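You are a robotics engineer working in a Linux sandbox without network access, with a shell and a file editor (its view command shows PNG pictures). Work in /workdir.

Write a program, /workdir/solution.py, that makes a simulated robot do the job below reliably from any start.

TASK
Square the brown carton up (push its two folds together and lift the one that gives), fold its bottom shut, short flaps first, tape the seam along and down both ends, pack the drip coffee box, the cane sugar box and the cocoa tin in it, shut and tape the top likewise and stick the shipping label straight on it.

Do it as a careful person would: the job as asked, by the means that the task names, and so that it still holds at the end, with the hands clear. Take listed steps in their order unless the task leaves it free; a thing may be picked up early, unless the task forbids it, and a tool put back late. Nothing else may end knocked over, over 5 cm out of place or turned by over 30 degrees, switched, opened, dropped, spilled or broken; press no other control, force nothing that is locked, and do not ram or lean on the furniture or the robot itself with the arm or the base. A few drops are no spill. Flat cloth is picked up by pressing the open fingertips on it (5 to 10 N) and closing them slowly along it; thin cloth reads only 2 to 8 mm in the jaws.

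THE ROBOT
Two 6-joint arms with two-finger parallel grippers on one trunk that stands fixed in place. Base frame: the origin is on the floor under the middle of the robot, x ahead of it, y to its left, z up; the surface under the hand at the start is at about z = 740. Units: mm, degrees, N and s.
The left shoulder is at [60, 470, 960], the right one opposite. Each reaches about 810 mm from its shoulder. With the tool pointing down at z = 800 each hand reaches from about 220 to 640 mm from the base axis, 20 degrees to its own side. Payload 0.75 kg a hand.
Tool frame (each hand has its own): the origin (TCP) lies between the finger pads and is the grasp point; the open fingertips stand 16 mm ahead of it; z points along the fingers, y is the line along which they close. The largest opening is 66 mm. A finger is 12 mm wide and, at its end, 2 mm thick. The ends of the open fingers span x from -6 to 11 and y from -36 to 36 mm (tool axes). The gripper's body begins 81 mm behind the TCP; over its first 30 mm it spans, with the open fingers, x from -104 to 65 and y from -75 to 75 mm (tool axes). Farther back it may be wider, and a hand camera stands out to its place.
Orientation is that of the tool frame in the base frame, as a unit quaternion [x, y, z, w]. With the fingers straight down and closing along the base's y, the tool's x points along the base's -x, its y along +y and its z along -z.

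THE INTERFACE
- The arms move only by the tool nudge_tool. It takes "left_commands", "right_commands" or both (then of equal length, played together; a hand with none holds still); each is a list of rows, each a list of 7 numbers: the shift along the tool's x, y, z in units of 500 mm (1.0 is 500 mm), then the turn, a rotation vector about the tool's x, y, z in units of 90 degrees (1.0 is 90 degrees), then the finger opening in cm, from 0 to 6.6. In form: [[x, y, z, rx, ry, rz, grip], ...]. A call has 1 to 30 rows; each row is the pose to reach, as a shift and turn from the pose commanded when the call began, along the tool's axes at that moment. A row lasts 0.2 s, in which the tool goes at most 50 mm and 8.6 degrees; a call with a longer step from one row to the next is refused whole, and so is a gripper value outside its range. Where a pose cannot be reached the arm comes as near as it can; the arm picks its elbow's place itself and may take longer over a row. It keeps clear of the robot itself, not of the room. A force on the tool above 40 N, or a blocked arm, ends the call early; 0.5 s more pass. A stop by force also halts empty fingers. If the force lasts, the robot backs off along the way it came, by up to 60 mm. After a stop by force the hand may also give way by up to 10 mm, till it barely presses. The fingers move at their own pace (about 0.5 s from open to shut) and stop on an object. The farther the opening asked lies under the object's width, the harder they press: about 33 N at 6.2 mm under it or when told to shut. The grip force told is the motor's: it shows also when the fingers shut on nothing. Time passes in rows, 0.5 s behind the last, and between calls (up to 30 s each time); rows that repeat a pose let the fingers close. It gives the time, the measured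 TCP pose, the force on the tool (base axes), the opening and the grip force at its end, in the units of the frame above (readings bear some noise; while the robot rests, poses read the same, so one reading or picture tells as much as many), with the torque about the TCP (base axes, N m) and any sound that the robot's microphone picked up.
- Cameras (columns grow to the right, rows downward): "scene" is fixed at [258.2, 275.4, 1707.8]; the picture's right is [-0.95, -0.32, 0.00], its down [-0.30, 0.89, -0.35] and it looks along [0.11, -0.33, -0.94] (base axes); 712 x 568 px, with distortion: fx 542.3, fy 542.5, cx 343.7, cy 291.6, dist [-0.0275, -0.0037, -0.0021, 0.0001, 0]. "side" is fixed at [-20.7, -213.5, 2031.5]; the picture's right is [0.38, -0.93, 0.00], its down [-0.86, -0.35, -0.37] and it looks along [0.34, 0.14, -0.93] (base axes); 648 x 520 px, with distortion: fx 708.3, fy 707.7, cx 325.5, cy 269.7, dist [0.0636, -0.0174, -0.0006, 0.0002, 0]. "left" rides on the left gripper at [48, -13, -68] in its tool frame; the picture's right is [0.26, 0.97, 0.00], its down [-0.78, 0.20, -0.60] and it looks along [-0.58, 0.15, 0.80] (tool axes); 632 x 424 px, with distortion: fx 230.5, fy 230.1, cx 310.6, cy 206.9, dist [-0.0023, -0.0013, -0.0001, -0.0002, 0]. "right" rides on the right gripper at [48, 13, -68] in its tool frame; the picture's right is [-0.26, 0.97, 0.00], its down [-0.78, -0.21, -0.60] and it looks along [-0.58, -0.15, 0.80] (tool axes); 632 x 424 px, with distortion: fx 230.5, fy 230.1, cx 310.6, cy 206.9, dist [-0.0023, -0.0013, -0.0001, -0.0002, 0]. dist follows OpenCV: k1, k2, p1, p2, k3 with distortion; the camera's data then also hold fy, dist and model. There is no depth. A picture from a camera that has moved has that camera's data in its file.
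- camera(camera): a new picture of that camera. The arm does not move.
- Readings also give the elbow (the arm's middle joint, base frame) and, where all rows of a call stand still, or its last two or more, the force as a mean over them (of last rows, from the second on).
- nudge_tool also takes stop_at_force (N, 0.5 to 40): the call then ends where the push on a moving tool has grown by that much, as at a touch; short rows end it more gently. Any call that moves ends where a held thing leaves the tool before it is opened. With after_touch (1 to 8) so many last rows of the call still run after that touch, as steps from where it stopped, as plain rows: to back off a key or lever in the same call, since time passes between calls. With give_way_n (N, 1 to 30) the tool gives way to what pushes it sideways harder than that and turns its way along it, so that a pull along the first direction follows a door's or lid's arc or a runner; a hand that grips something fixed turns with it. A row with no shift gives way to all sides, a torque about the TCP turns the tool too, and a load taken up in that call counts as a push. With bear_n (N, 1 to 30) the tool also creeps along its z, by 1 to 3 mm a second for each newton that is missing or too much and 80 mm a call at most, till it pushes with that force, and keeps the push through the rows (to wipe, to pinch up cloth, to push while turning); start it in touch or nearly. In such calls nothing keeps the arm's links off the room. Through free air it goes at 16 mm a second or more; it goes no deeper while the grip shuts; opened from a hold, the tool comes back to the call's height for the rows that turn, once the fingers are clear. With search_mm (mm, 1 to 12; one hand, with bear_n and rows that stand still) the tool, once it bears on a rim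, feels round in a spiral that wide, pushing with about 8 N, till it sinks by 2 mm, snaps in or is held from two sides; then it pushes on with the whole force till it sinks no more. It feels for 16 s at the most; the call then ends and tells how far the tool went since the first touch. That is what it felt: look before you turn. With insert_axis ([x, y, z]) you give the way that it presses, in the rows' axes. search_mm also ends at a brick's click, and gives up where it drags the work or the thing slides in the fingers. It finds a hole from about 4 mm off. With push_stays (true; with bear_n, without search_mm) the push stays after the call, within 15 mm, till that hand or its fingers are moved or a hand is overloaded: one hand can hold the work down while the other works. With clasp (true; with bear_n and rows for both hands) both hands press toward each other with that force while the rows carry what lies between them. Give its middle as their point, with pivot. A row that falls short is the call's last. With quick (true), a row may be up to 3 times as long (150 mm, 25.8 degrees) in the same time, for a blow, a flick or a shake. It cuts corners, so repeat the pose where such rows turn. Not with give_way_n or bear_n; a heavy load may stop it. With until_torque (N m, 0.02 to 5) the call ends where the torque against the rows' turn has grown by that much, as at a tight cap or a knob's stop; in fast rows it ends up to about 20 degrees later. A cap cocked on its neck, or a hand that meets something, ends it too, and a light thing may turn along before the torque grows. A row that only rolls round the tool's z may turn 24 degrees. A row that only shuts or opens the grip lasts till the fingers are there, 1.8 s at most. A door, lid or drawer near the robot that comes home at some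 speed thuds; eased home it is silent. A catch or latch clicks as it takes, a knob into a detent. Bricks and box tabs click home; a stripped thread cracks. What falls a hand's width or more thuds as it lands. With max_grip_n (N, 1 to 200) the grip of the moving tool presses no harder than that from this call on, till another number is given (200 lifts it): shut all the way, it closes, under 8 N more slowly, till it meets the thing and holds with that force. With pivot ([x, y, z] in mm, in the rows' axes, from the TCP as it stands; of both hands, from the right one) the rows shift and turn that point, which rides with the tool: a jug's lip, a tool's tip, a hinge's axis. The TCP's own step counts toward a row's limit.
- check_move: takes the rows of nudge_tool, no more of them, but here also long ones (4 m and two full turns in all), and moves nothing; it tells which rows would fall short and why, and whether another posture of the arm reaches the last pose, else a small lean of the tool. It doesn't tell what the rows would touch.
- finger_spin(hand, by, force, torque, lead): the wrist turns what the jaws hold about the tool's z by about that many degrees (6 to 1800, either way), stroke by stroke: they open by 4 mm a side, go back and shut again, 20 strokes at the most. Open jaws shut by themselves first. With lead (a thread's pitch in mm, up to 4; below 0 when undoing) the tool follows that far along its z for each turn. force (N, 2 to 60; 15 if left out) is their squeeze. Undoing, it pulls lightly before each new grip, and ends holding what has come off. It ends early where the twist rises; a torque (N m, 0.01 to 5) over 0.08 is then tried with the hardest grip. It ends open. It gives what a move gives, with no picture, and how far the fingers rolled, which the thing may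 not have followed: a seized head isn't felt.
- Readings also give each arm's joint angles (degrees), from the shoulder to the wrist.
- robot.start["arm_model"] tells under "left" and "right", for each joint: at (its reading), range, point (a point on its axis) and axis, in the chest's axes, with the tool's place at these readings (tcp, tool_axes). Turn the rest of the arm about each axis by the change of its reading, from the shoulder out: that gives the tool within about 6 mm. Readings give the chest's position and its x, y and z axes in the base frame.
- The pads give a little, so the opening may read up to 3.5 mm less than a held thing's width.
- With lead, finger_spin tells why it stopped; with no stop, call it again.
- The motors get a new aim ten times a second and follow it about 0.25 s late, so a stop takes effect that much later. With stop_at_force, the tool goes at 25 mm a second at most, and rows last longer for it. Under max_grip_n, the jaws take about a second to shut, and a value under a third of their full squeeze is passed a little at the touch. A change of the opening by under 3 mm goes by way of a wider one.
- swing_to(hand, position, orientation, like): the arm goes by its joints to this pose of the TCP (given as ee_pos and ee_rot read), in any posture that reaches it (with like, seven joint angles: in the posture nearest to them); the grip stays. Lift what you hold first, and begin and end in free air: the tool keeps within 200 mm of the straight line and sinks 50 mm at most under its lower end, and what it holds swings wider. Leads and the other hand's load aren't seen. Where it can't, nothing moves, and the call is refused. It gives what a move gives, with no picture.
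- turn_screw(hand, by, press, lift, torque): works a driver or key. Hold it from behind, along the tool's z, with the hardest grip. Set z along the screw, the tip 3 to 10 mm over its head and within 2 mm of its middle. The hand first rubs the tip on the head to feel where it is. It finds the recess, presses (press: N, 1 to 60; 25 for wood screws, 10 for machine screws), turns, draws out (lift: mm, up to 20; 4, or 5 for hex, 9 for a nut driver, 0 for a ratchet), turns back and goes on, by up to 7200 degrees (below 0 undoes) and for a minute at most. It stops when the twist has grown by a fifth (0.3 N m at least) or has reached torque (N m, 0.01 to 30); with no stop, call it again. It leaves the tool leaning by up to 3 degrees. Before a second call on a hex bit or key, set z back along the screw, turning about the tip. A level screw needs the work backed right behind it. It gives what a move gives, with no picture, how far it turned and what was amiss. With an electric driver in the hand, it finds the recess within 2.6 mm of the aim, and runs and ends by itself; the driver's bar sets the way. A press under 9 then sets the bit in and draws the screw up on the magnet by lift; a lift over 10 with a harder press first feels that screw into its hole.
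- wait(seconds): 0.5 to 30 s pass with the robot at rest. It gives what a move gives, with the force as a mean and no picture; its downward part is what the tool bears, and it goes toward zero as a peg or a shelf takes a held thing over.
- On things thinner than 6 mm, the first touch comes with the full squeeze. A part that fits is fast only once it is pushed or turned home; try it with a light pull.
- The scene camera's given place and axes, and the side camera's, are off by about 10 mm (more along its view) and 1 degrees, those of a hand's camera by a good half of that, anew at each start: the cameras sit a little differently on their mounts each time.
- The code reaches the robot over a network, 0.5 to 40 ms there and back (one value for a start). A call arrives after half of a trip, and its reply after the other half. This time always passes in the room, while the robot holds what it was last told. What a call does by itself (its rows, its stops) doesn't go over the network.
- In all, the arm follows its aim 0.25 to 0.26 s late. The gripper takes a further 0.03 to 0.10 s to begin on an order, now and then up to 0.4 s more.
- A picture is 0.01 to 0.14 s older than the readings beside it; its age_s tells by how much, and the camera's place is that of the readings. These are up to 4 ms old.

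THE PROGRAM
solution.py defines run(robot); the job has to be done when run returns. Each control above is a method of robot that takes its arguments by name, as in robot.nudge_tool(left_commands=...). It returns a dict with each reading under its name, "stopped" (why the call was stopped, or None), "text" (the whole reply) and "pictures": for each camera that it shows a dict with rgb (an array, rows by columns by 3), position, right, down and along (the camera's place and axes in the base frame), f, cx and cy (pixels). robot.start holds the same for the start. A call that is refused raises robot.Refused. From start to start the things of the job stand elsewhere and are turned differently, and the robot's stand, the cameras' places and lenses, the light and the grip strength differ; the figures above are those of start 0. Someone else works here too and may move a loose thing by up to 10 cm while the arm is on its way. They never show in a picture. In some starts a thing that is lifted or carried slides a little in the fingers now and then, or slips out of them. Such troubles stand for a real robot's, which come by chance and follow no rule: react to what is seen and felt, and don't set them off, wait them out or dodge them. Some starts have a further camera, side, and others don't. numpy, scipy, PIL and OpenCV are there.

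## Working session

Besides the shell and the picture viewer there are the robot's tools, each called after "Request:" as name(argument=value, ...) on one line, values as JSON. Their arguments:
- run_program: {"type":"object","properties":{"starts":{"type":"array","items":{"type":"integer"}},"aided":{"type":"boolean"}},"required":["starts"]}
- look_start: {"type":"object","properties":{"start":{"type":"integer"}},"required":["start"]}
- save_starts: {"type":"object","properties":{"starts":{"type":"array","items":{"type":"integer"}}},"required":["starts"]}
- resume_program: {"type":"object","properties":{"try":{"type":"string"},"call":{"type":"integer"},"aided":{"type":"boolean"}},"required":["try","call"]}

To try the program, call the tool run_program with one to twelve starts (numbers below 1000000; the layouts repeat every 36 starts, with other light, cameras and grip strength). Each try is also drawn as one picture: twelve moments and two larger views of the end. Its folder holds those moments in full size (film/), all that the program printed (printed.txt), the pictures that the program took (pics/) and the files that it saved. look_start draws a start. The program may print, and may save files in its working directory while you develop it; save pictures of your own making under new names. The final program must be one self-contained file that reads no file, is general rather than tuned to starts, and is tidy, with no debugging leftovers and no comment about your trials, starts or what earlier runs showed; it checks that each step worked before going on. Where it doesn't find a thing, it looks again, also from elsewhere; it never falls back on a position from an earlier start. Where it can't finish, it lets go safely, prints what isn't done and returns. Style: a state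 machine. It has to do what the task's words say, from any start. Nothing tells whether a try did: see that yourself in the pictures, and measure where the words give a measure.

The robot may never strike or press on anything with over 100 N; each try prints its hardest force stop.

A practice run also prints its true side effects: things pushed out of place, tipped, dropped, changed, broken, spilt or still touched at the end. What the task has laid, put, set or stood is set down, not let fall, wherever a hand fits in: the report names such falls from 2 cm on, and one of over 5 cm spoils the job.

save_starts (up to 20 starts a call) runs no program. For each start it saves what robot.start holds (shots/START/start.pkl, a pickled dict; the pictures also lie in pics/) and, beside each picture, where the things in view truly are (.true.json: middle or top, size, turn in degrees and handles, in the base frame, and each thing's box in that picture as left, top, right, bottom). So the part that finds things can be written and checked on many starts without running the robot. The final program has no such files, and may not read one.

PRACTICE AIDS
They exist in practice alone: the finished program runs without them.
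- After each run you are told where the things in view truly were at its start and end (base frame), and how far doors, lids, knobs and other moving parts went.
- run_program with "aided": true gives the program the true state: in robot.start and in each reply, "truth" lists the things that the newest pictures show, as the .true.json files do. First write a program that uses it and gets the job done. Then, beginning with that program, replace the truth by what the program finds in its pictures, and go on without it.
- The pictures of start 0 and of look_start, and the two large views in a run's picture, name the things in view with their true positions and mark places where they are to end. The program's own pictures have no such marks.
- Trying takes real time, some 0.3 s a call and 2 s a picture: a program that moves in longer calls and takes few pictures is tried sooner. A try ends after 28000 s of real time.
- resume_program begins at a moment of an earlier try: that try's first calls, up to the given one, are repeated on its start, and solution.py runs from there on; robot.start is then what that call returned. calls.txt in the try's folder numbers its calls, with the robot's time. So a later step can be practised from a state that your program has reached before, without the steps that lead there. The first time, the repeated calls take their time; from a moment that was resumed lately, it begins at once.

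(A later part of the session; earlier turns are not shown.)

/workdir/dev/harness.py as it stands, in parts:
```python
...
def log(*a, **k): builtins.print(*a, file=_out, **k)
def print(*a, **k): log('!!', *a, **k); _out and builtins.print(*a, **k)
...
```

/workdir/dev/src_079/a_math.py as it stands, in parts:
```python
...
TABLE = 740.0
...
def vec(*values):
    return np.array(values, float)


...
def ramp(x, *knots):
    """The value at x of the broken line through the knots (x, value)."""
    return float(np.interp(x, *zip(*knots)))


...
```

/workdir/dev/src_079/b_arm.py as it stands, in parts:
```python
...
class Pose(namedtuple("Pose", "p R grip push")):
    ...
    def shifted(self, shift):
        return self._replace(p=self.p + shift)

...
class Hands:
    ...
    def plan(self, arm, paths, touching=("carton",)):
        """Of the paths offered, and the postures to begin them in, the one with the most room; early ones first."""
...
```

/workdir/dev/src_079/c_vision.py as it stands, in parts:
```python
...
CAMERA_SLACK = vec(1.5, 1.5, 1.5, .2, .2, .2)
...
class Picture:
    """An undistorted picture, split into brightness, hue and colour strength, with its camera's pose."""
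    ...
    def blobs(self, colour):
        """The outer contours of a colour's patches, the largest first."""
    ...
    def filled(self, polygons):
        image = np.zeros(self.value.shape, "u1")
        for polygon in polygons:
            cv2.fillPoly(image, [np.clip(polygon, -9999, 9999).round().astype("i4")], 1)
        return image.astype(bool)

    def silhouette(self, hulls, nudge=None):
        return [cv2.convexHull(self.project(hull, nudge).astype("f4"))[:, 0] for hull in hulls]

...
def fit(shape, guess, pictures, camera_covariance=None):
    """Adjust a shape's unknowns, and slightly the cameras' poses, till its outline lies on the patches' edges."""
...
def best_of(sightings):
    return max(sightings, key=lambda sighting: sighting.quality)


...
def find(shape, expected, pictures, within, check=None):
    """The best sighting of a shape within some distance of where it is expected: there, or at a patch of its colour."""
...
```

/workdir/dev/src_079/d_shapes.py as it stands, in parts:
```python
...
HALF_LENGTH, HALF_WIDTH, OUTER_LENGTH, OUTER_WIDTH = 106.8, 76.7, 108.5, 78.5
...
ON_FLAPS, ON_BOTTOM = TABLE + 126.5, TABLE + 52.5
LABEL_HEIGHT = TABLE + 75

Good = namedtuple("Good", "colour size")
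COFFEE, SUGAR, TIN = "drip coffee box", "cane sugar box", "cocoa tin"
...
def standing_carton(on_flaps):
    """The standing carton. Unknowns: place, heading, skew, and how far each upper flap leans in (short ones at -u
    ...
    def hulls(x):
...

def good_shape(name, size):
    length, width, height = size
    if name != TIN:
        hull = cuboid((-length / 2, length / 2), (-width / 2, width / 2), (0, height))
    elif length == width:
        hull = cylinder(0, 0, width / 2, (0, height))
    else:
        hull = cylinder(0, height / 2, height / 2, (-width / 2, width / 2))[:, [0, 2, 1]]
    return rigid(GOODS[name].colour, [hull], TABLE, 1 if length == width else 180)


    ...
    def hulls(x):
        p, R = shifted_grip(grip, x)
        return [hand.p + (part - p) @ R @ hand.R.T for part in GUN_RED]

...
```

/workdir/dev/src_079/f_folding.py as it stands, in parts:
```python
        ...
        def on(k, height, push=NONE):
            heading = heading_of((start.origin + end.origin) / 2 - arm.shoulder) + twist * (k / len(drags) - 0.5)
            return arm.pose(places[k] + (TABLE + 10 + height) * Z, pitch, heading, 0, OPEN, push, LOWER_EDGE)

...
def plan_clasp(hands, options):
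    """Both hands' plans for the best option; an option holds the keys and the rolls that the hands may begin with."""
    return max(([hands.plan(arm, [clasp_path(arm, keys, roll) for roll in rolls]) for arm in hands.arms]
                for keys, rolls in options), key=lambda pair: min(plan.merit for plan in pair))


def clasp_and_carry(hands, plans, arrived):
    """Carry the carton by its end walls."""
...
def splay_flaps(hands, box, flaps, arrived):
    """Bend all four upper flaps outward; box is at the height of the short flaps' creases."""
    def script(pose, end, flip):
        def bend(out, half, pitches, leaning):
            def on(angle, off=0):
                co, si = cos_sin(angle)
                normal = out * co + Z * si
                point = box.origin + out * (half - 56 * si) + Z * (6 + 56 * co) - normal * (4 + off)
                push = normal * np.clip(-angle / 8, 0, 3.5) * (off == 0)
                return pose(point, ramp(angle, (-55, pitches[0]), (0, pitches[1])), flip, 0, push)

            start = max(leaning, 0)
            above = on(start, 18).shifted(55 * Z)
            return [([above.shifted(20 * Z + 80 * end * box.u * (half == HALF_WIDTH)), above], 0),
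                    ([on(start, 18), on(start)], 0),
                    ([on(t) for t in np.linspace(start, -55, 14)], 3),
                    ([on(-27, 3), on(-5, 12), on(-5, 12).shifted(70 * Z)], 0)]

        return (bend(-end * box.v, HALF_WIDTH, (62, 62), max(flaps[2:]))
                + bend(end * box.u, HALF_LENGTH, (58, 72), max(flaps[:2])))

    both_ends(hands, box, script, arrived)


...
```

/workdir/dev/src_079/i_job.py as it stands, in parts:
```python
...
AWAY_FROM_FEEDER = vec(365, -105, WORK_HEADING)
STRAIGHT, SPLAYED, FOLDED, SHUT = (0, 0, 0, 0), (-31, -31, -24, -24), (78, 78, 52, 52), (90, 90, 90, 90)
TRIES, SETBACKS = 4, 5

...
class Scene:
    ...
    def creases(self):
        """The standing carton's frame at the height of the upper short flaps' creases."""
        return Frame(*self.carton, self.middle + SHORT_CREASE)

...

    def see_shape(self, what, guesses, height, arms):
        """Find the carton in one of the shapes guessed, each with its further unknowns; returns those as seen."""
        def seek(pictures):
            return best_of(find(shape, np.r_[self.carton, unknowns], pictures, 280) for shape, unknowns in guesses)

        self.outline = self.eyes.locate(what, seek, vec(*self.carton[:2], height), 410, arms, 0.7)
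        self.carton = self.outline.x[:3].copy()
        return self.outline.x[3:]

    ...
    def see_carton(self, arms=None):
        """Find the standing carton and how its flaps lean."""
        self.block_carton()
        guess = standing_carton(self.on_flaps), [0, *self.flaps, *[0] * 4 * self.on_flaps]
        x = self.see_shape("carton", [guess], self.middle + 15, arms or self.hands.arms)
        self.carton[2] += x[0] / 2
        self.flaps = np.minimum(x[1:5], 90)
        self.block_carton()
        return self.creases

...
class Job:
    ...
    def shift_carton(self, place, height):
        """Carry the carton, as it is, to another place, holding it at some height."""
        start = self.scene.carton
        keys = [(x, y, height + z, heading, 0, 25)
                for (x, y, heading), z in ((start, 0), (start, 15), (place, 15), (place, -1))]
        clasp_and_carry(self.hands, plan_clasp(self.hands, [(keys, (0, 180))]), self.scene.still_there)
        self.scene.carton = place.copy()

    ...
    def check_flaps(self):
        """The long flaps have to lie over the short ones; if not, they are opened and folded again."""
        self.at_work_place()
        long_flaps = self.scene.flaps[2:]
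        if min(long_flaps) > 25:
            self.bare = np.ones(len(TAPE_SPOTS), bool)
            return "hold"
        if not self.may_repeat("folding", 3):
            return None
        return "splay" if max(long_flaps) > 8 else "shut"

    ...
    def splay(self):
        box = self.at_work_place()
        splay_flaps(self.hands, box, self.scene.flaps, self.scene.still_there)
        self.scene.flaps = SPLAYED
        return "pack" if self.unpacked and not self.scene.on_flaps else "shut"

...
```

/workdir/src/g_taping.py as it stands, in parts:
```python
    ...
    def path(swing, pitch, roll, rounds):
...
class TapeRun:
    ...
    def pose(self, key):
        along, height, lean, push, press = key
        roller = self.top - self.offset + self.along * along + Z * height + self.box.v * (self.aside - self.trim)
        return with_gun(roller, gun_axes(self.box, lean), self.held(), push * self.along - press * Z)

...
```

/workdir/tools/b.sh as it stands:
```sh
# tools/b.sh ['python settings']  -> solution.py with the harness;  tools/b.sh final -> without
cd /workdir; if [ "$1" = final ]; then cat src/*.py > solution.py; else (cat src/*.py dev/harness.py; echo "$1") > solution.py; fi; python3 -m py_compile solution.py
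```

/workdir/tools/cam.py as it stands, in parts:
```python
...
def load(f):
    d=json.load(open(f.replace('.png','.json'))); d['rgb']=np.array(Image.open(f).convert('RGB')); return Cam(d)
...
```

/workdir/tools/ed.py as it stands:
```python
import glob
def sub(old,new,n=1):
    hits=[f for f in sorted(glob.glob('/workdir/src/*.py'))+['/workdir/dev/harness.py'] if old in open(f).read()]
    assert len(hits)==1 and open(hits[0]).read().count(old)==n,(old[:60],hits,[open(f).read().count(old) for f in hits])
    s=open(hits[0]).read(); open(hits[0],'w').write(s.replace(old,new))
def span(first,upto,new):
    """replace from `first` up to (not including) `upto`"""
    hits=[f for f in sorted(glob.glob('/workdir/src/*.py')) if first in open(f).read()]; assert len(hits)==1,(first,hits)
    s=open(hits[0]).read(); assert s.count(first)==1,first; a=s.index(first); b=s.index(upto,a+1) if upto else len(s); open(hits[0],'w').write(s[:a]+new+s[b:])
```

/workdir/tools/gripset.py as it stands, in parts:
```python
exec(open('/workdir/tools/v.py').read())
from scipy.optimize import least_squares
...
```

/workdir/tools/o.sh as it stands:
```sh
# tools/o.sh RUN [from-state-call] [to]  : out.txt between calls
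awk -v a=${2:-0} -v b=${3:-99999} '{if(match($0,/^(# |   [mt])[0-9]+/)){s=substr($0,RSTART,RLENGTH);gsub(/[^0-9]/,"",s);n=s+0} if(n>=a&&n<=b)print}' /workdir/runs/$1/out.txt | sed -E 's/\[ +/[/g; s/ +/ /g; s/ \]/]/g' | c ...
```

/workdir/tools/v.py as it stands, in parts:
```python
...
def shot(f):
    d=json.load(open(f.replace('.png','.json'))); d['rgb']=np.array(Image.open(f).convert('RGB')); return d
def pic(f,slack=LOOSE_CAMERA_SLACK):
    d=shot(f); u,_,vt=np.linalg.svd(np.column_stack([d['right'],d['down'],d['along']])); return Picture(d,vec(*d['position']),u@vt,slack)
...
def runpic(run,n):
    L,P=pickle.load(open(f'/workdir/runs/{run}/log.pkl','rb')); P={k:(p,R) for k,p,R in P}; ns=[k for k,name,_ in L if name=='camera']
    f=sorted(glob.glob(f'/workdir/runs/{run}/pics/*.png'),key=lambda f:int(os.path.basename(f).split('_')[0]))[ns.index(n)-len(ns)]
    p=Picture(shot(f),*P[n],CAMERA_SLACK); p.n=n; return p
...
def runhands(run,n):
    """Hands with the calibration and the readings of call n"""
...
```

View /workdir/runs/079_start11011/film.png

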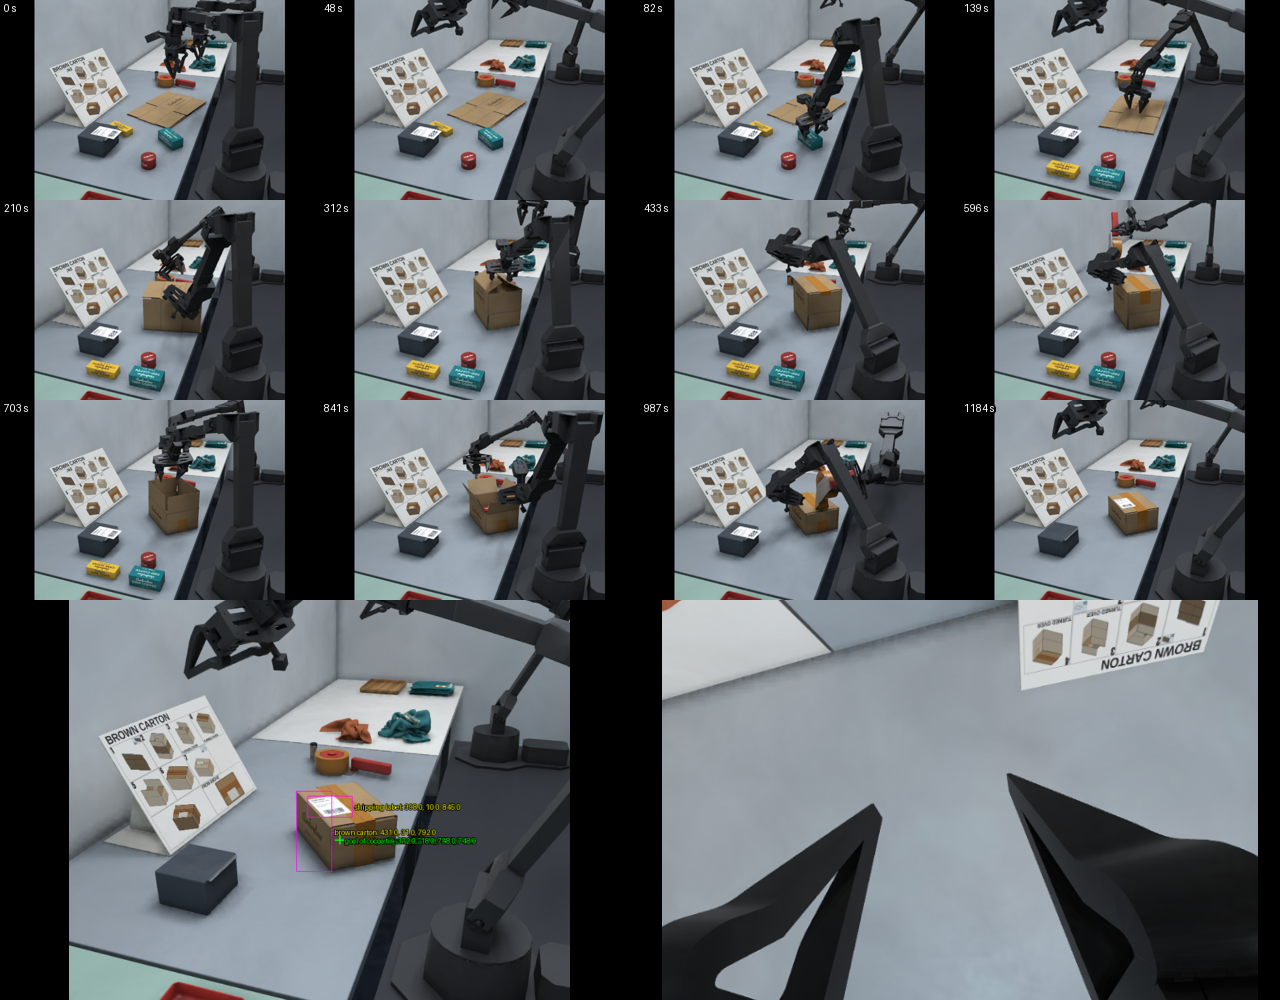

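```bash
cd /workdir; grep -h '= carton' runs/078_start*/out.txt | head -12 | cut -c1-170; cat > /tmp/b.py <<'E'
import re,glob
for f in sorted(glob.glob('/workdir/runs/07[5-8]_start*/out.txt')):
    st=None
    for l in open(f):
        if l.startswith('# '): st=l.split()[1:3]
        if l.startswith('  find'): last=l
        if l.startswith('  = carton'):
            fl=[int(x) for x in re.search(r'flaps \[(.*?)\]',l).group(1).split()]
            bad= st[1]=='check_flaps' and (min(fl[2:])<44 or max(fl[2:])>62) or st[1] in('check_tape','check_label') and min(fl[2:])<84 or st[1]=='splay' and max(map(abs,fl))>8 or st[1]=='pack' and not(-38<min(fl) and max(fl)<-14)
            if bad: print(f.split('/')[3],st,fl,last[:34], l.split('z ')[-1].strip()[:80])
E
python3 /tmp/b.py | cut -c1-190 | head -50
```

```text
  = carton [371.9 -57.2 -56.7] flaps [0 0 1 0] err [2.2 2.8] 0.1 z 866 
  = carton [369.6 -55.5 -55.5] flaps [83 82 50 52] err [3.4 1.4] 0.2 z 866 bbf=52 fbf=52 lbf=87 rbf=87
  = carton [370.5 -53.4 -55.6] flaps [90 90 90 90] err [3.9 3. ] -0.0 z 866 
  = carton [369.5 -53.8 -55.3] flaps [90 90 90 90] err [3.9 1.1] 0.2 z 866 
  = carton [378.6 -28.5 -51.7] flaps [-1  0  0  0] err [2.6 2. ] 0.3 z 792 
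  = carton [375.4 -27.7 -52.9] flaps [-29 -31 -24 -25] err [0.6 1.6] -0.0 z 792 btf=-24 ftf=-26 ltf=-27 rtf=-29
  = carton [374.6 -27.7 -53. ] flaps [-27 -31 -24 -24] err [-0.1  1.5] -0.1 z 792 btf=-24 ftf=-26 ltf=-27 rtf=-29
  = carton [376.1 -27.4 -52.9] flaps [-29 -31 -24 -27] err [1.4 1.9] -0.0 z 792 btf=-24 ftf=-26 ltf=-27 rtf=-29
  = carton [376.1 -28.5 -53. ] flaps [-27 -31 -24 -27] err [1.4 0.8] -0.1 z 792 btf=-24 ftf=-26 ltf=-27 rtf=-29
  = carton [376.5 -21.7 -54.8] flaps [82 83 50 52] err [2.2 2.8] 0.0 z 792 btf=52 ftf=52 ltf=87 rtf=87
  = carton [376.3 -21.4 -55.1] flaps [90 90 90 80] err [2.  3.1] -0.2 z 792 
  = carton [376.1 -22.3 -54.9] flaps [90 90 90 86] err [2.5 1.1] -0.1 z 792 
075_start78 ['194', 'check_flaps'] [85, 78, 51, 36]   find [198, 203] card q 0.83 [359 866 bbf=52 fbf=52 lbf=87 rbf=87
076_start151 ['286', 'check_tape'] [90, 90, 53, 90]   find [289, 292] card q 0.88 [354 866 bbf=53 fbf=53 lw=88
076_start151 ['292', 'check_flaps'] [90, 90, 52, 90]   find [295, 298] card q 0.93 [354 866 bbf=53 fbf=53 lw=88
076_start152 ['198', 'check_flaps'] [84, 78, 51, 42]   find [202, 207] card q 0.87 [369 866 bbf=52 fbf=52 lbf=87 rbf=87
076_start157 ['506', 'check_tape'] [90, 90, 90, 53]   find [509, 512] card q 0.88 [374 792 btf=52 ftf=52 ltf=87 rtf=87
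076_start157 ['512', 'check_flaps'] [90, 90, 90, 53]   find [514, 516] card q 0.88 [374 792 btf=52 ftf=52 ltf=87 rtf=87
077_start201 ['811', 'check_tape'] [90, 90, 90, 53]   find [814, 817] card q 0.88 [375 792 btf=52 ftf=52 ltf=87 rtf=87
077_start201 ['817', 'check_flaps'] [90, 90, 90, 53]   find [819, 821] card q 0.88 [375 792 btf=52 ftf=52 ltf=87 rtf=87
077_start201 ['886', 'check_tape'] [90, 90, 90, 53]   find [889, 892] card q 0.87 [375 792 btf=52 ftf=52 ltf=87 rtf=87
077_start201 ['892', 'check_flaps'] [90, 90, 90, 53]   find [894, 896] card q 0.88 [375 792 btf=52 ftf=52 ltf=87 rtf=87
077_start201 ['961', 'check_tape'] [90, 90, 90, 53]   find [964, 967] card q 0.88 [376 792 btf=52 ftf=52 ltf=87 rtf=87
077_start201 ['967', 'check_flaps'] [90, 90, 90, 53]   find [969, 971] card q 0.88 [376 792 btf=52 ftf=52 ltf=87 rtf=87
077_start201 ['1036', 'check_tape'] [90, 90, 90, 53]   find [1039, 1042] card q 0.88 [3 792 btf=52 ftf=52 ltf=87 rtf=87
```

```bash
cd /workdir; cat > /tmp/e.py <<'E'
exec(open('/workdir/tools/ed.py').read())
sub('''def good_shape(name, size):''','''def trim_flaps(sighting, pictures):
    """Something brown behind the standing carton can draw a long flap's outline to it; such a flap is leaned further
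    in till it no longer lies over plain background."""
    shape, x, _, nudges = sighting
    backgrounds = [picture.plain & ~picture.filled(picture.blobs("card")) for picture in pictures]

    def misfit(flap, lean):
        hull = shape.hulls(x + lean)[1 + flap]
        return 15 * lean.sum() + sum((picture.filled(picture.silhouette([hull], nudge)) & background).sum()
                                     for picture, nudge, background in zip(pictures, nudges, backgrounds))

    leans = [min(np.outer(range(0, 61, 4), np.eye(len(x))[4 + flap]), key=lambda lean: misfit(flap, lean))
             for flap in (2, 3)]
    return sighting._replace(x=x + sum(leans))


def good_shape(name, size):''')
E
python3 /tmp/e.py; cat > /tmp/c.py <<'E'
exec(open('/workdir/tools/v.py').read())
import re,multiprocessing as mp
cv2.setNumThreads(1)
def one(f):
    run=f.split('/')[3]; out=[]; n=0
    L,P=pickle.load(open(f'/workdir/runs/{run}/log.pkl','rb')); P={k:(p,R) for k,p,R in P}; ns=[k for k,name,_ in L if name=='camera']
    fs=sorted(glob.glob(f'/workdir/runs/{run}/pics/*.png'),key=lambda f:int(os.path.basename(f).split('_')[0]))
    for l in open(f):
        if l.startswith('# '): st=l.split()[1:3]
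        if l.startswith('  find'): last=l
        if l.startswith('  = carton'):
            a,b=re.findall(r'\[(.*?)\]',last); x=vec(*map(float,b.split())); pics=[Picture(shot(fs[ns.index(int(k))-len(ns)]),*P[int(k)],CAMERA_SLACK) for k in a.split(',')]
            s=fit(standing_carton(len(x)==12),x,pics); s=s._replace(x=np.r_[s.x[:4],x[4:]]); t=trim_flaps(s,pics); n+=1
            if abs(t.x-s.x).max()>0: out.append(f"{run} {st} {len(pics)} {s.x[6:8]} {t.x[6:8]} {l.split('z ')[-1].strip()[:40]}")
    return n,out
d='/workdir/runs/079_start12012/pics/'
for fs in (('523_left','528_right'),('546_left','550_right')):
    P=[pic(d+f+'.png') for f in fs]; s=find(standing_carton(False),np.r_[375,-50,-56,0,78,78,52,52],P,280); t0=time.time(); print(s.x,trim_flaps(s,P).x,time.time()-t0)
with mp.Pool(os.cpu_count()) as p: R=p.map(one,sorted(glob.glob('/workdir/runs/07[5-8]_start*/out.txt')))
print(sum(n for n,_ in R)); print('\n'.join([l for _,o in R for l in o][:60]))
E
nproc; time OMP_NUM_THREADS=1 python3 /tmp/c.py
```

```text
2
[365.5 -48.3 -58.2   0.3  78.   82.   52.4  20.4] [365.5 -48.3 -58.2   0.3  78.   82.   52.4  44.4] 0.013396263122558594
[371.  -51.7 -57.9  -0.   81.5  78.   50.5  42.9] [371.  -51.7 -57.9  -0.   81.5  78.   50.5  42.9] 0.012516260147094727
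694
075_start27 ['167', 'shut'] 2 [-0.1  0.6] [3.9 4.6] 866
075_start27 ['332', 'splay'] 2 [-0.4  0.9] [3.6 4.9] 792
075_start27 ['416', 'shut'] 2 [-25.6 -28.4] [ -9.6 -28.4] 792 btf=-25 ftf=-28 ltf=-28 rtf=-32
075_start27 ['446', 'check_flaps'] 2 [50.3 52. ] [54.3 52. ] 792 btf=52 ftf=52 ltf=87 rtf=87
075_start52 ['169', 'shut'] 2 [ 0.2 -0.4] [4.2 3.6] 866
075_start52 ['341', 'splay'] 2 [0.1 0. ] [4.1 4. ] 792
075_start52 ['424', 'shut'] 2 [-24.2 -26.5] [-20.2 -22.5] 792 btf=-24 ftf=-26 ltf=-27 rtf=-30
075_start52 ['557', 'check_tape'] 2 [90.  85.6] [90.  89.6] 792
075_start60 ['168', 'shut'] 2 [-0.2  0. ] [3.8 4. ] 866
075_start60 ['334', 'splay'] 2 [0.5 0. ] [4.5 4. ] 792
075_start60 ['419', 'shut'] 2 [-23.9 -27.5] [-19.9 -23.5] 792 btf=-24 ftf=-26 ltf=-28 rtf=-29
075_start61 ['185', 'shut'] 2 [ 1.8 -0.8] [5.8 3.2] 866
075_start61 ['351', 'splay'] 2 [-0.   0.3] [4.  4.3] 792
075_start61 ['458', 'shut'] 2 [-24.1 -26.6] [-24.1 -22.6] 792 btf=-24 ftf=-25 ltf=-28 rtf=-30
075_start63 ['168', 'shut'] 2 [0.4 0. ] [4.4 4. ] 866
075_start63 ['335', 'splay'] 2 [ 0.6 -0.1] [4.6 3.9] 792
075_start63 ['419', 'shut'] 2 [-24.9 -26.5] [-24.9 -22.5] 792 btf=-25 ftf=-26 ltf=-27 rtf=-31
075_start64 ['183', 'shut'] 2 [-0.2 -0.3] [3.8 3.7] 866
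075_start64 ['353', 'splay'] 2 [-0.1  0.1] [3.9 4.1] 792
075_start64 ['435', 'shut'] 2 [-24.8 -27.6] [-24.8 -23.6] 792 btf=-25 ftf=-27 ltf=-28 rtf=-29
075_start64 ['599', 'check_tape'] 2 [90.  85.6] [94.  85.6] 792
075_start65 ['184', 'shut'] 2 [ 0.6 -0.7] [4.6 3.3] 866
075_start65 ['350', 'splay'] 2 [ 0.8 -0.2] [4.8 3.8] 792
075_start65 ['434', 'shut'] 2 [-24.4 -25. ] [-24.4 -21. ] 792 btf=-24 ftf=-25 ltf=-27 rtf=-30
075_start69 ['185', 'shut'] 2 [ 0.1 -0.4] [4.1 3.6] 866
075_start69 ['364', 'splay'] 2 [ 0.5 -0.1] [4.5 3.9] 792
075_start69 ['447', 'shut'] 2 [-24.2 -26.9] [-20.2 -22.9] 792 btf=-24 ftf=-26 ltf=-28 rtf=-30
075_start71 ['162', 'shut'] 2 [-0.2  0.1] [3.8 4.1] 866 lw=88
075_start71 ['327', 'splay'] 2 [ 0.3 -0.2] [4.3 3.8] 792
075_start71 ['410', 'shut'] 2 [-24.3 -24.2] [-20.3 -20.2] 792 btf=-23 ftf=-24 ltf=-28 rtf=-30
075_start71 ['544', 'check_tape'] 2 [90.  85.8] [94.  85.8] 792
075_start76 ['217', 'shut'] 2 [ 0.8 -0.2] [4.8 3.8] 866
075_start76 ['383', 'splay'] 2 [0.2 0.3] [4.2 4.3] 792
075_start76 ['467', 'shut'] 2 [-24.8 -27.4] [-24.8 -23.4] 792 btf=-25 ftf=-26 ltf=-28 rtf=-30
075_start78 ['161', 'shut'] 2 [ 0.2 -0.2] [4.2 3.8] 866
075_start78 ['194', 'check_flaps'] 2 [51.4 35.9] [51.4 43.9] 866 bbf=52 fbf=52 lbf=87 rbf=87
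075_start78 ['327', 'splay'] 2 [ 0.9 -0.1] [4.9 3.9] 792
075_start78 ['415', 'shut'] 2 [-23.4 -24.4] [-19.4 -20.4] 792 btf=-23 ftf=-23 ltf=-28 rtf=-30
075_start82 ['160', 'shut'] 2 [-0.  -0.2] [4.  3.8] 866
075_start82 ['324', 'splay'] 2 [0.1 0.1] [4.1 4.1] 792
075_start82 ['470', 'shut'] 2 [-24.9 -28.5] [-24.9 -24.5] 792 btf=-25 ftf=-27 ltf=-27 rtf=-30
075_start82 ['500', 'check_flaps'] 2 [49.9 52.1] [53.9 52.1] 792 btf=52 ftf=52 ltf=87 rtf=87
076_start144 ['164', 'shut'] 2 [-0.2  0.4] [3.8 4.4] 866 lw=88
076_start144 ['338', 'splay'] 2 [ 0.4 -0.1] [4.4 3.9] 792
076_start144 ['422', 'shut'] 2 [-23.4 -27.7] [-19.4 -23.7] 792 btf=-23 ftf=-26 ltf=-28 rtf=-29
076_start145 ['168', 'shut'] 2 [-0.1 -0.1] [3.9 3.9] 866
076_start145 ['335', 'splay'] 2 [0.2 0.3] [4.2 4.3] 792
076_start145 ['479', 'shut'] 2 [-23.8 -25.8] [-19.8 -21.8] 792 btf=-23 ftf=-25 ltf=-28 rtf=-29
076_start146 ['179', 'shut'] 2 [-0.1 -0.8] [3.9 3.2] 866
076_start146 ['313', 'check_tape'] 2 [90.  86.5] [94.  86.5] 866
076_start146 ['345', 'splay'] 2 [ 0.7 -0.7] [4.7 3.3] 792
076_start146 ['389', 'pack'] 1 [-24.2 -26.8] [-24.2 -22.8] 792 btf=-24 ftf=-26 ltf=-27 rtf=-29
076_start146 ['429', 'shut'] 2 [-24.  -26.5] [-20.  -22.5] 792 btf=-24 ftf=-26 ltf=-27 rtf=-29
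076_start146 ['634', 'check_label'] 2 [90.  84.8] [94.  84.8] 792
076_start147 ['152', 'shut'] 2 [-0.6  0.3] [-0.6  4.3] 866
076_start147 ['319', 'splay'] 2 [0.3 0.3] [4.3 4.3] 792
076_start147 ['404', 'shut'] 2 [-25.3 -27.9] [-25.3 -23.9] 792 btf=-25 ftf=-27 ltf=-28 rtf=-28
076_start149 ['178', 'shut'] 2 [ 0.3 -0.2] [4.3 3.8] 866
076_start149 ['348', 'splay'] 2 [0.3 0. ] [4.3 4. ] 792
076_start149 ['435', 'shut'] 2 [-23.3 -26.1] [-19.3 -22.1] 792 btf=-23 ftf=-25 ltf=-27 rtf=-28
real	1m5.682s
user	1m46.469s
sys	0m3.814s
```

```bash
cd /workdir; cat > /tmp/e.py <<'E'
exec(open('/workdir/tools/ed.py').read())
sub('''    backgrounds = [picture.plain & ~picture.filled(picture.blobs("card")) for picture in pictures]
''','''    backgrounds = [cv2.erode((picture.plain & (picture.strength < .12)).astype("u1"), np.ones((5, 5), "u1"))
                   for picture in pictures]
''')
sub('''np.outer(range(0, 61, 4), np.eye''','''np.outer((0, *range(16, 61, 4)), np.eye''')
E
python3 /tmp/e.py; time OMP_NUM_THREADS=1 python3 /tmp/c.py | head -30
```

```text
[365.5 -48.3 -58.2   0.3  78.   82.   52.4  20.4] [365.5 -48.3 -58.2   0.3  78.   82.   52.4  44.4] 0.011929988861083984
[371.  -51.7 -57.9  -0.   81.5  78.   50.5  42.9] [371.  -51.7 -57.9  -0.   81.5  78.   50.5  42.9] 0.011131525039672852
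694
075_start78 ['194', 'check_flaps'] 2 [51.4 35.9] [51.4 51.9] 866 bbf=52 fbf=52 lbf=87 rbf=87
real	0m49.971s
user	1m32.940s
sys	0m2.467s
```

```bash
cd /workdir; cat > /tmp/e.py <<'E'
exec(open('/workdir/tools/ed.py').read())
sub('''    def see_shape(self, what, guesses, height, arms):''','''    def see_shape(self, what, guesses, height, arms, refine=None):''')
sub('''            return best_of(find(shape, np.r_[self.carton, unknowns], pictures, 280) for shape, unknowns in guesses)
''','''            sighting = best_of(find(shape, np.r_[self.carton, unknowns], pictures, 280) for shape, unknowns in guesses)
            return refine(sighting, pictures) if refine and sighting.quality > 0 else sighting
''')
sub('''self.middle + 15, arms or self.hands.arms)''','''self.middle + 15, arms or self.hands.arms, trim_flaps)''')
sub('''    """Bend all four upper flaps outward; box is at the height of the short flaps' creases."""''',
'''    """Bend the long flaps outward, and the short ones unless they are creased already; box is at the height of the
    short flaps' creases."""''')
sub('''                return pose(point, ramp(angle, (-55, pitches[0]), (0, pitches[1])), flip, 0, push)

            start = max(leaning, 0)
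            above = on(start, 18).shifted(55 * Z)
            return [([above.shifted(20 * Z + 80 * end * box.u * (half == HALF_WIDTH)), above], 0),
                    ([on(start, 18), on(start)], 0),
''','''                apart = end * box.u * ramp(angle, (8, 0), (30, 18)) * (half == HALF_WIDTH)
                pitch = ramp(angle, (-55, pitches[0]), (0, pitches[1]), (8, pitches[1]), (30, 44))
                return pose(point + apart, pitch, flip, 0, push)

            start = np.clip(leaning, 0, 54)
            inside = on(start).shifted(-out * ramp(start, (0, 18), (54, 28)))
            above = inside.shifted(55 * Z)
            return [([above.shifted(20 * Z + 80 * end * box.u * (half == HALF_WIDTH)), above], 0),
                    ([inside, on(start, start / 8)], 0),
''')
sub('''        return (bend(-end * box.v, HALF_WIDTH, (62, 62), max(flaps[2:]))
                + bend(end * box.u, HALF_LENGTH, (58, 72), max(flaps[:2])))
''','''        legs = bend(-end * box.v, HALF_WIDTH, (62, 62), max(flaps[2:]))
        return legs if max(flaps[:2]) > 25 else legs + bend(end * box.u, HALF_LENGTH, (58, 72), max(flaps[:2]))
''')
E
python3 /tmp/e.py; ls runs | grep 078_; grep '^#' runs/078_start2*/out.txt | grep check_flaps | head -6; grep -n "def ramp" -A4 src/a_math.py
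```

```text
078_start220
078_start222
078_start226
078_start232
078_start240
078_start241
078_start243
078_start244
078_start245
078_start248
078_start249
078_start250
runs/078_start220/out.txt:# 258 check_flaps t=385 real=547
runs/078_start220/out.txt:# 502 check_flaps t=774 real=1181
runs/078_start222/out.txt:# 201 check_flaps t=308 real=440
runs/078_start222/out.txt:# 445 check_flaps t=697 real=1040
runs/078_start226/out.txt:# 193 check_flaps t=301 real=429
runs/078_start226/out.txt:# 438 check_flaps t=694 real=1037
72:def ramp(x, *knots):
73-    """The value at x of the broken line through the knots (x, value)."""
74-    return float(np.interp(x, *zip(*knots)))
75-
76-
```

```bash
cd /workdir; cat > /tmp/e.py <<'E'
exec(open('/workdir/tools/ed.py').read())
sub('''        self.scene.flaps = SPLAYED
''','''        self.scene.flaps = REOPENED if max(self.scene.flaps[:2]) > CREASED else SPLAYED
''')
sub('''STRAIGHT, SPLAYED, FOLDED, SHUT = (0, 0, 0, 0), (-31, -31, -24, -24), (78, 78, 52, 52), (90, 90, 90, 90)
''','''STRAIGHT, SPLAYED, REOPENED = (0, 0, 0, 0), (-31, -31, -24, -24), (55, 55, -15, -15)   # how far the flaps lean in
FOLDED, SHUT = (78, 78, 52, 52), (90, 90, 90, 90)
''')
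sub('''max(flaps[:2]) > 25 else''','''max(flaps[:2]) > CREASED else''')
sub('''min(long_flaps) > 25:''','''min(long_flaps) > CREASED:''')
sub('''LABEL_HEIGHT = TABLE + 75
''','''LABEL_HEIGHT = TABLE + 75
CREASED = 25   # a flap that leans in by more degrees has been folded
''')
E
python3 /tmp/e.py; tools/b.sh "RESUME=('078_start226',193); STATE='splay'; STOP=('tape',)"
```

```text
(no output)
```

Request:
resume_program(try="078_start226", call=193, aided=true)

```text
start 226: the program ran to its end; ended at 432 s after 108 calls; force stops 0; side effects: none; picture: runs/080_start226/film.png
truly, at the start (base frame, mm): brown carton middle [462.0, -138.0, 742.0], turned -100.0 degrees; drip coffee box middle [361.0, 79.0, 761.0], turned -128.0 degrees; brown carton inside top [419.0, -131.0, 818.0], turned -100.0 degrees; cane sugar box middle [393.0, 242.0, 755.0], turned -6.0 degrees; cocoa tin middle [495.0, 87.0, 760.0], turned -26.0 degrees; shipping label middle [531.0, 208.0, 815.0], turned -90.0 degrees; brown carton left bottom flap middle [384.0, -94.0, 748.0], turned to 0.0 degrees (shut 90.0, open 0.0); brown carton front bottom flap middle [375.0, -123.0, 742.0], turned to 0.0 degrees (shut 90.0, open 0.0); brown carton left wall middle [468.0, -108.0, 748.0], turned to 2.0 degrees (shut 90.0, open 0.0); brown carton back bottom flap middle [349.0, -271.0, 751.0], turned to 0.0 degrees (shut 90.0, open 0.0); brown carton back wall middle [437.0, -286.0, 751.0], turned to 178.0 degrees (shut 90.0, open 0.0); label feeder middle [564.0, 208.0, 777.0], turned -90.0 degrees; brown carton left top flap middle [551.0, -123.0, 748.0], turned to 0.0 degrees (shut 90.0, open 0.0); brown carton front top flap middle [550.0, -153.0, 742.0],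 turned to 0.0 degrees (shut 90.0, open 0.0); brown carton back top flap middle [524.0, -301.0, 751.0], turned to 0.0 degrees (shut 90.0, open 0.0); red tape gun middle [457.0, -508.0, 769.0], turned 10.0 degrees
truly, at the end (base frame, mm): brown carton middle [292.0, -79.0, 866.0], turned -79.0 degrees; drip coffee box middle [491.0, 398.0, 761.0], turned 0.0 degrees; brown carton inside top [368.0, -64.0, 911.0], turned -79.0 degrees; cane sugar box middle [347.0, 398.0, 755.0], turned -1.0 degrees; cocoa tin middle [328.0, 291.0, 760.0], turned 5.0 degrees; shipping label middle [531.0, 208.0, 815.0], turned -90.0 degrees; brown carton right bottom flap middle [377.0, -131.0, 931.0], turned to 62.8 degrees (shut 90.0, open 0.0)
truly, parts that move: brown carton left bottom flap turns from 90 (shut) to 0 (open) degrees: 0 at the start, 0 to 125.1 on the way, 72 at the end; brown carton front bottom flap turns from 90 (shut) to 0 (open) degrees: 0 at the start, -46.5 to 90.3 on the way, -8.1 at the end; brown carton left wall turns from 90 (shut) to 0 (open) degrees: 2 at the start, 2 to 135 on the way, 94.6 at the end; brown carton back bottom flap turns from 90 (shut) to 0 (open) degrees: 0 at the start, -53.8 to 90.3 on the way, -13.5 at the end; brown carton back wall turns from 90 (shut) to 0 (open) degrees: 178 at the start, 45 to 178 on the way, 85.4 at the end; brown carton left top flap turns from 90 (shut) to 0 (open) degrees: 0 at the start, 0 to 0 on the way, 0 at the end; brown carton front top flap turns from 90 (shut) to 0 (open) degrees: 0 at the start, -1 to 3.2 on the way, 1.4 at the end; brown carton back top flap turns from 90 (shut) to 0 (open) degrees: 0 at the start, -1.6 to 2.3 on the way, 0 at the end
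shut: the left arm has no room for this
check_flaps: the left arm has no room for this
check_flaps: the left arm has no room for this
check_flaps: the left arm has no room for this
check_flaps: the left arm has no room for this
check_flaps: the left arm has no room for this
check_flaps: the left arm has no room for this
Not done: shutting the bottom, taping the bottom, packing the drip coffee box, packing the cane sugar box, packing the cocoa tin, shutting the top, taping the top, the label
```

```bash
cd /workdir; r=$(ls runs | grep 080_); W=150 tools/o.sh $r | head -60
```

```text
# 193 splay t=301 real=396
 m195 l [282 73 1161] e[0 1 3] F[-1 1 -2] g66 bbf=52 fbf=52 lbf=87
 m200 r [268 -175 1158] e[0 -1 0] F[0 -1 -1] g65 bbf=52 fbf=52 lbf=87 rbf=87
 find [197, 202] card q 0.96 [366. -52.2 -55.6 -0.1 82.2 81.4 49.8 52.7 -1.7 -0.9 0. -2.7] 0.1s
 = carton [366. -52.2 -55.7] flaps [82 81 50 53] err [-3.2 3.5] 0.4 z 866 bbf=52 fbf=52 lbf=87 rbf=87
 enter 202 left room 14 option [0] [62 1 104 -7 29 10]
 enter 203 right room 14 option [0] [25 21 77 46 83 -94]
 find [206] card q 0.97 [382.9 -46. -57.4 -0. 82.2 81.4 49.8 52.7 -1.7 -0.9 0. -2.7] 0.1s
 m207 l [358 -35 1004] e[0 1 -1] F[-3 4 -1] g0 r [373 -69 1006] e[-2 -1 1] F[0 0 2] g0 bbf=52 fbf=52 lbf=87 rbf=87
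 m208 l [355 -41 953] e[-23 -18 8] F[-5 -6 7] g0 r [361 -76 960] e[6 5 15] F[9 5 6] g0 bbf=55 fbf=51 lbf=88 rbf=87
 m209 l [463 12 955] e[-2 -4 0] F[-1 -4 6] g0 r [268 -121 956] e[1 -1 1] F[6 3 4] g0 bbf=-52 fbf=-46 lbf=72 lw=95 rbf=63
 m211 l [416 -16 1043] e[-4 -1 -3] F[-5 9 -4] g0 r [314 -90 1048] e[2 -1 1] F[0 0 -3] g0 bbf=-14 fbf=-8 lbf=72 lw=95 rbf=63
# 211 shut t=331 real=438
 m214 l [277 76 1158] e[0 -1 0] F[-2 5 -4] g66 bbf=-14 fbf=-8 lbf=72 lw=95 rbf=63
 m219 r [265 -171 1158] e[0 1 0] F[-1 -1 -2] g66 bbf=-14 fbf=-8 lbf=72 lw=95 rbf=63
 find [216, 221] card q 0.88 [362.7 -54.5 -78.7 4.2 55. 55. -9.4 -13.4 -0.9 0.9 0.1 0.] 0.2s
 = carton [362.7 -54.5 -76.6] flaps [55 55 -9 -13] err [-3.4 3.6] 2.7 z 866 bbf=-14 fbf=-8 lbf=72 lw=95 rbf=63
 enter 221 left room -17 option [0] [41 7 130 -64 -36 43]
!! shut: the left arm has no room for this
# 223 check_flaps t=347 real=458
 find [226, 229] card q 0.87 [362.4 -54.6 -78.7 4.3 55. 55. -9.1 -13.5 -1. 1. 0.3 0.] 0.7s
 = carton [362.4 -54.6 -76.6] flaps [55 55 -9 -14] err [-3.7 3.6] 2.8 z 866 bbf=-14 fbf=-8 lbf=72 lw=95 rbf=63
 enter 229 left room -17 option [0] [41 7 130 -64 -36 43]
!! check_flaps: the left arm has no room for this
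# 231 find_carton t=357 real=472
 find [234, 237] card q 0.18 [416.6 -85.7 -79.] 0.2s
 find [234, 237] card q 0.43 [389.5 -45.7 11.9 64.7] 0.1s
 find [234, 237] card q 0.43 [389.5 -45.7 11.8 64.9] 0.1s
 find [234, 237] card q 0.93 [362.5 -54.2 -78.7 4.2 55. 55. -9.2 -13.7 -1.1 0.7 0.4 0.] 0.1s
# 237 check_flaps t=363 real=482
 find [240, 243] card q 0.88 [362.6 -54.7 -78.8 4.3 55. 55. -9.3 -13.5 -1.1 1.1 0.1 0.] 0.7s
 = carton [362.6 -54.7 -76.6] flaps [55 55 -9 -14] err [-3.5 3.4] 2.7 z 866 bbf=-14 fbf=-8 lbf=72 lw=95 rbf=63
 enter 243 left room -17 option [0] [41 7 130 -64 -36 43]
!! check_flaps: the left arm has no room for this
# 245 find_carton t=372 real=495
 find [248, 251] card q 0.19 [422.2 -109.5 -78.6] 0.2s
 find [248, 251] card q 0.42 [389.5 -45.6 11.8 65.9] 0.1s
 find [248, 251] card q 0.42 [389.6 -45.6 11.8 66.3] 0.1s
 find [248, 251] card q 0.93 [363.4 -54.1 -78.8 4.3 55. 55. -9.9 -13.4 -1.2 0.7 0. 0.] 0.1s
# 251 check_flaps t=378 real=505
 find [254, 257] card q 0.87 [362.6 -54.4 -78.8 4.2 55. 55. -9.3 -13.5 -1. 1. 0.1 0.] 0.6s
 = carton [362.6 -54.4 -76.7] flaps [55 55 -9 -13] err [-3.5 3.7] 2.6 z 866 bbf=-14 fbf=-8 lbf=72 lw=95 rbf=63
 enter 257 left room -17 option [0] [41 7 130 -64 -36 43]
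!! check_flaps: the left arm has no room for this
# 259 find_carton t=387 real=519
 find [262, 265] card q 0.19 [422.1 -109.3 -78.8] 0.2s
 find [262, 265] card q 0.43 [389.5 -45.7 11.7 63.4] 0.1s
 find [262, 265] card q 0.43 [389.5 -45.7 11.7 63.4] 0.1s
 find [262, 265] card q 0.93 [363.5 -54.1 -78.9 4.3 55. 55. -10.1 -13.1 -1.2 0.7 -0. 0.] 0.1s
# 265 check_flaps t=393 real=528
 find [268, 271] card q 0.87 [362.5 -54.6 -78.8 4.2 55. 55. -9.3 -13.4 -1. 1. 0.1 0.] 0.6s
 = carton [362.5 -54.6 -76.7] flaps [55 55 -9 -13] err [-3.6 3.5] 2.7 z 866 bbf=-14 fbf=-8 lbf=72 lw=95 rbf=63
 enter 271 left room -17 option [0] [41 7 130 -64 -36 43]
!! check_flaps: the left arm has no room for this
# 273 find_carton t=402 real=539
 find [276, 279] card q 0.19 [422. -109.7 -78.8] 0.2s
 find [276, 279] card q 0.44 [407.8 -43.1 -78.7 93.9] 0.2s
 find [276, 279] card q 0.43 [389.9 -45.4 12.5 63.9] 0.2s
 find [276, 279] card q 0.93 [363.2 -54.2 -78.8 4.3 55. 55. -9.9 -13.4 -1.2 0.8 0.1 0.] 0.1s
# 279 check_flaps t=408 real=548
```

```bash
cd /workdir; cat > /tmp/e.py <<'E'
exec(open('/workdir/tools/ed.py').read())
sub('''                apart = end * box.u * ramp(angle, (8, 0), (30, 18)) * (half == HALF_WIDTH)
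                pitch = ramp(angle, (-55, pitches[0]), (0, pitches[1]), (8, pitches[1]), (30, 44))
                return pose(point + apart, pitch, flip, 0, push)
''','''                under_edge = end * box.u * ramp(angle, (44, 0), (52, 9)) - out * ramp(angle, (5, 0), (54, 24))
                pitch = ramp(angle, (-55, pitches[0]), (0, pitches[1]), (5, pitches[1]), (25, 40))
                return pose(point + under_edge, pitch, flip, 0, push)
''')
sub('''(0, 18), (54, 28)))''','''(0, 18), (54, 2)))''')
sub('''([inside, on(start, start / 8)], 0)''','''([inside, on(start)], 0)''')
sub('''        keys = [(x, y, height + z, heading, 0, 25)
                for (x, y, heading), z in ((start, 0), (start, 15), (place, 15), (place, -1))]
        clasp_and_carry(self.hands, plan_clasp(self.hands, [(keys, (0, 180))]), self.scene.still_there)
''','''        for pitch in (25, 38, 50):
            keys = [(x, y, height + z, heading, 0, pitch)
                    for (x, y, heading), z in ((start, 0), (start, 15), (place, 15), (place, -1))]
            plans = plan_clasp(self.hands, [(keys, (0, 180))])
            if min(plan.room for plan in plans) > 0:
                break
        clasp_and_carry(self.hands, plans, self.scene.still_there)
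''')
E
python3 /tmp/e.py; grep -n "def plan" -A42 src/b_arm.py; grep -n "LOWEST\b.*=" src/b_arm.py | head -2; cat > /tmp/d.py <<'E'
exec(open('/workdir/tools/v.py').read())
h=runhands('078_start226',193)
for z in (ON_FLAPS,ON_BOTTOM):
  for start in ((362,-54,-77),(362,-54,-35),(340,-20,-70),(420,-54,-56),(330,-54,-56),(375,20,-56),(375,-110,-56),(375,-20,-90)):
    o=[]
    for pitch in (25,12,38,50):
        place=(378,-55,-56)
        keys=[(x,y,z+dz,hd,0,pitch) for (x,y,hd),dz in ((start,0),(start,15),(place,15),(place,-1))]
        o.append([[round(p.room) if p.path else None for p in plan_clasp(h,[(keys,r)])] for r in ((0,180),(0,180,45,-45))])
    print(z,start,o)
E
python3 /tmp/d.py
```

```text
388:    def plan(self, arm, paths, touching=("carton",)):
389-        """Of the paths offered, and the postures to begin them in, the one with the most room; early ones first."""
390-        blocks = [block for name, block in self.blocks.items() if name not in touching]
391-        best = Plan(-math.inf, -math.inf, None, None)
392-        for rank, path in enumerate(paths):
393-            if best.merit > 14 - rank / 4:
394-                break
395-            for q in arm.postures(path[0]):
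396-                room = min(arm.room(path, q, blocks), 14)
397-                if (merit := room - rank / 4 - abs(q - arm.q).max() / 200) > best.merit:
398-                    best = Plan(merit, room, path, q)
399-        return best
400-
401-    def enter(self, arm, paths, touching=("carton",)):
402-        """Choose a path and bring the hand to its beginning."""
403-        plan = self.plan(arm, paths, touching)
404-        if plan.room < -10:
405-            raise Setback(f"the {arm.name} arm has no room for this")
406-        self.travel(arm, plan.q)
407-        return plan.path
408-
409-
7:LOWEST, HIGHEST = vec(-175, -104, 2, -175, -105, -175), vec(175, 70, 178, 175, 126, 175)
866.5 (362, -54, -77) [[[-17, 14], [14, 14]], [[8, 12], [8, 12]], [[-19, 14], [14, 14]], [[14, 14], [14, 14]]]
866.5 (362, -54, -35) [[[-17, None], [5, 11]], [[-9, None], [-7, -19]], [[-19, None], [14, 14]], [[9, None], [14, 14]]]
866.5 (340, -20, -70) [[[-17, 14], [14, 14]], [[8, 12], [8, 12]], [[-19, 14], [14, 14]], [[14, 14], [14, 14]]]
866.5 (420, -54, -56) [[[-17, 9], [14, 14]], [[8, 3], [8, 6]], [[-19, 14], [14, 14]], [[14, 14], [14, 14]]]
866.5 (330, -54, -56) [[[-17, 14], [4, 14]], [[-9, 12], [-7, 12]], [[-19, 14], [14, 14]], [[9, 14], [13, 14]]]
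866.5 (375, 20, -56) [[[-17, 14], [14, 14]], [[6, 8], [6, 8]], [[-19, 14], [14, 14]], [[14, 14], [14, 14]]]
866.5 (375, -110, -56) [[[-17, 14], [14, 14]], [[5, 12], [5, 12]], [[-19, 14], [14, 14]], [[14, 14], [14, 14]]]
866.5 (375, -20, -90) [[[-17, 14], [14, 14]], [[8, 12], [8, 12]], [[-19, 14], [14, 14]], [[12, 14], [14, 14]]]
792.5 (362, -54, -77) [[[-6, 9], [9, 14]], [[-14, 2], [-3, 7]], [[-28, 14], [14, 14]], [[-26, 14], [14, 14]]]
792.5 (362, -54, -35) [[[-31, None], [-23, 7]], [[-31, None], [-31, -25]], [[-28, None], [-12, 14]], [[-26, 2], [-2, 14]]]
792.5 (340, -20, -70) [[[-6, 9], [9, 14]], [[-14, 2], [-3, 7]], [[-28, 14], [14, 14]], [[-38, 14], [14, 14]]]
792.5 (420, -54, -56) [[[-6, 1], [9, 14]], [[-14, -18], [-3, 2]], [[-28, 8], [14, 14]], [[-26, 13], [14, 13]]]
792.5 (330, -54, -56) [[[-21, 9], [-16, 14]], [[-25, 2], [-25, 7]], [[-28, 14], [0, 14]], [[-26, 14], [10, 14]]]
792.5 (375, 20, -56) [[[-8, 5], [7, 14]], [[-14, -12], [-4, 6]], [[-28, 11], [14, 14]], [[-26, 14], [14, 14]]]
792.5 (375, -110, -56) [[[-9, 9], [6, 14]], [[-14, 2], [-6, 7]], [[-28, 14], [14, 14]], [[-26, 14], [14, 14]]]
792.5 (375, -20, -90) [[[-6, 9], [9, 14]], [[-14, 2], [-3, 7]], [[-28, 14], [14, 14]], [[-26, 14], [8, 14]]]
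```

```bash
cd /workdir; cat > /tmp/e.py <<'E'
exec(open('/workdir/tools/ed.py').read())
sub('''for pitch in (25, 38, 50):
            keys''','''for pitch in (25, 33, 41):
            keys''')
sub('''[(keys, (0, 180))])
            if min(plan.room for plan in plans) > 0:''','''[(keys, (0, 180, 25, -25, 45, -45))])
            if min(plan.room for plan in plans) > -2:''')
E
python3 /tmp/e.py; sed -i 's/(25,12,38,50)/(25,33,41)/; s/((0,180),(0,180,45,-45))/((0,180,25,-25,45,-45),)/' /tmp/d.py; python3 /tmp/d.py; tools/b.sh "RESUME=('078_start226',193); STATE='splay'; STOP=('tape',)
@hook(Job,'shut')
def _(old,s): s.bottom_place=s.bottom_place+(0,-45,0); return old(s)
"
```

```text
866.5 (362, -54, -77) [[[14, 14]], [[14, 14]], [[14, 14]]]
866.5 (362, -54, -35) [[[5, 11]], [[12, 14]], [[14, 14]]]
866.5 (340, -20, -70) [[[14, 14]], [[14, 14]], [[14, 14]]]
866.5 (420, -54, -56) [[[14, 14]], [[14, 13]], [[14, 14]]]
866.5 (330, -54, -56) [[[4, 14]], [[12, 14]], [[14, 14]]]
866.5 (375, 20, -56) [[[14, 14]], [[14, 14]], [[14, 14]]]
866.5 (375, -110, -56) [[[14, 14]], [[14, 14]], [[14, 14]]]
866.5 (375, -20, -90) [[[14, 14]], [[14, 14]], [[14, 14]]]
792.5 (362, -54, -77) [[[9, 14]], [[14, 14]], [[14, 14]]]
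792.5 (362, -54, -35) [[[-23, 7]], [[-17, 14]], [[-9, 14]]]
792.5 (340, -20, -70) [[[9, 14]], [[14, 14]], [[14, 14]]]
792.5 (420, -54, -56) [[[9, 14]], [[14, 14]], [[14, 14]]]
792.5 (330, -54, -56) [[[-16, 14]], [[-7, 14]], [[2, 14]]]
792.5 (375, 20, -56) [[[7, 14]], [[14, 14]], [[14, 14]]]
792.5 (375, -110, -56) [[[6, 14]], [[14, 14]], [[14, 14]]]
792.5 (375, -20, -90) [[[9, 14]], [[14, 14]], [[13, 14]]]
```

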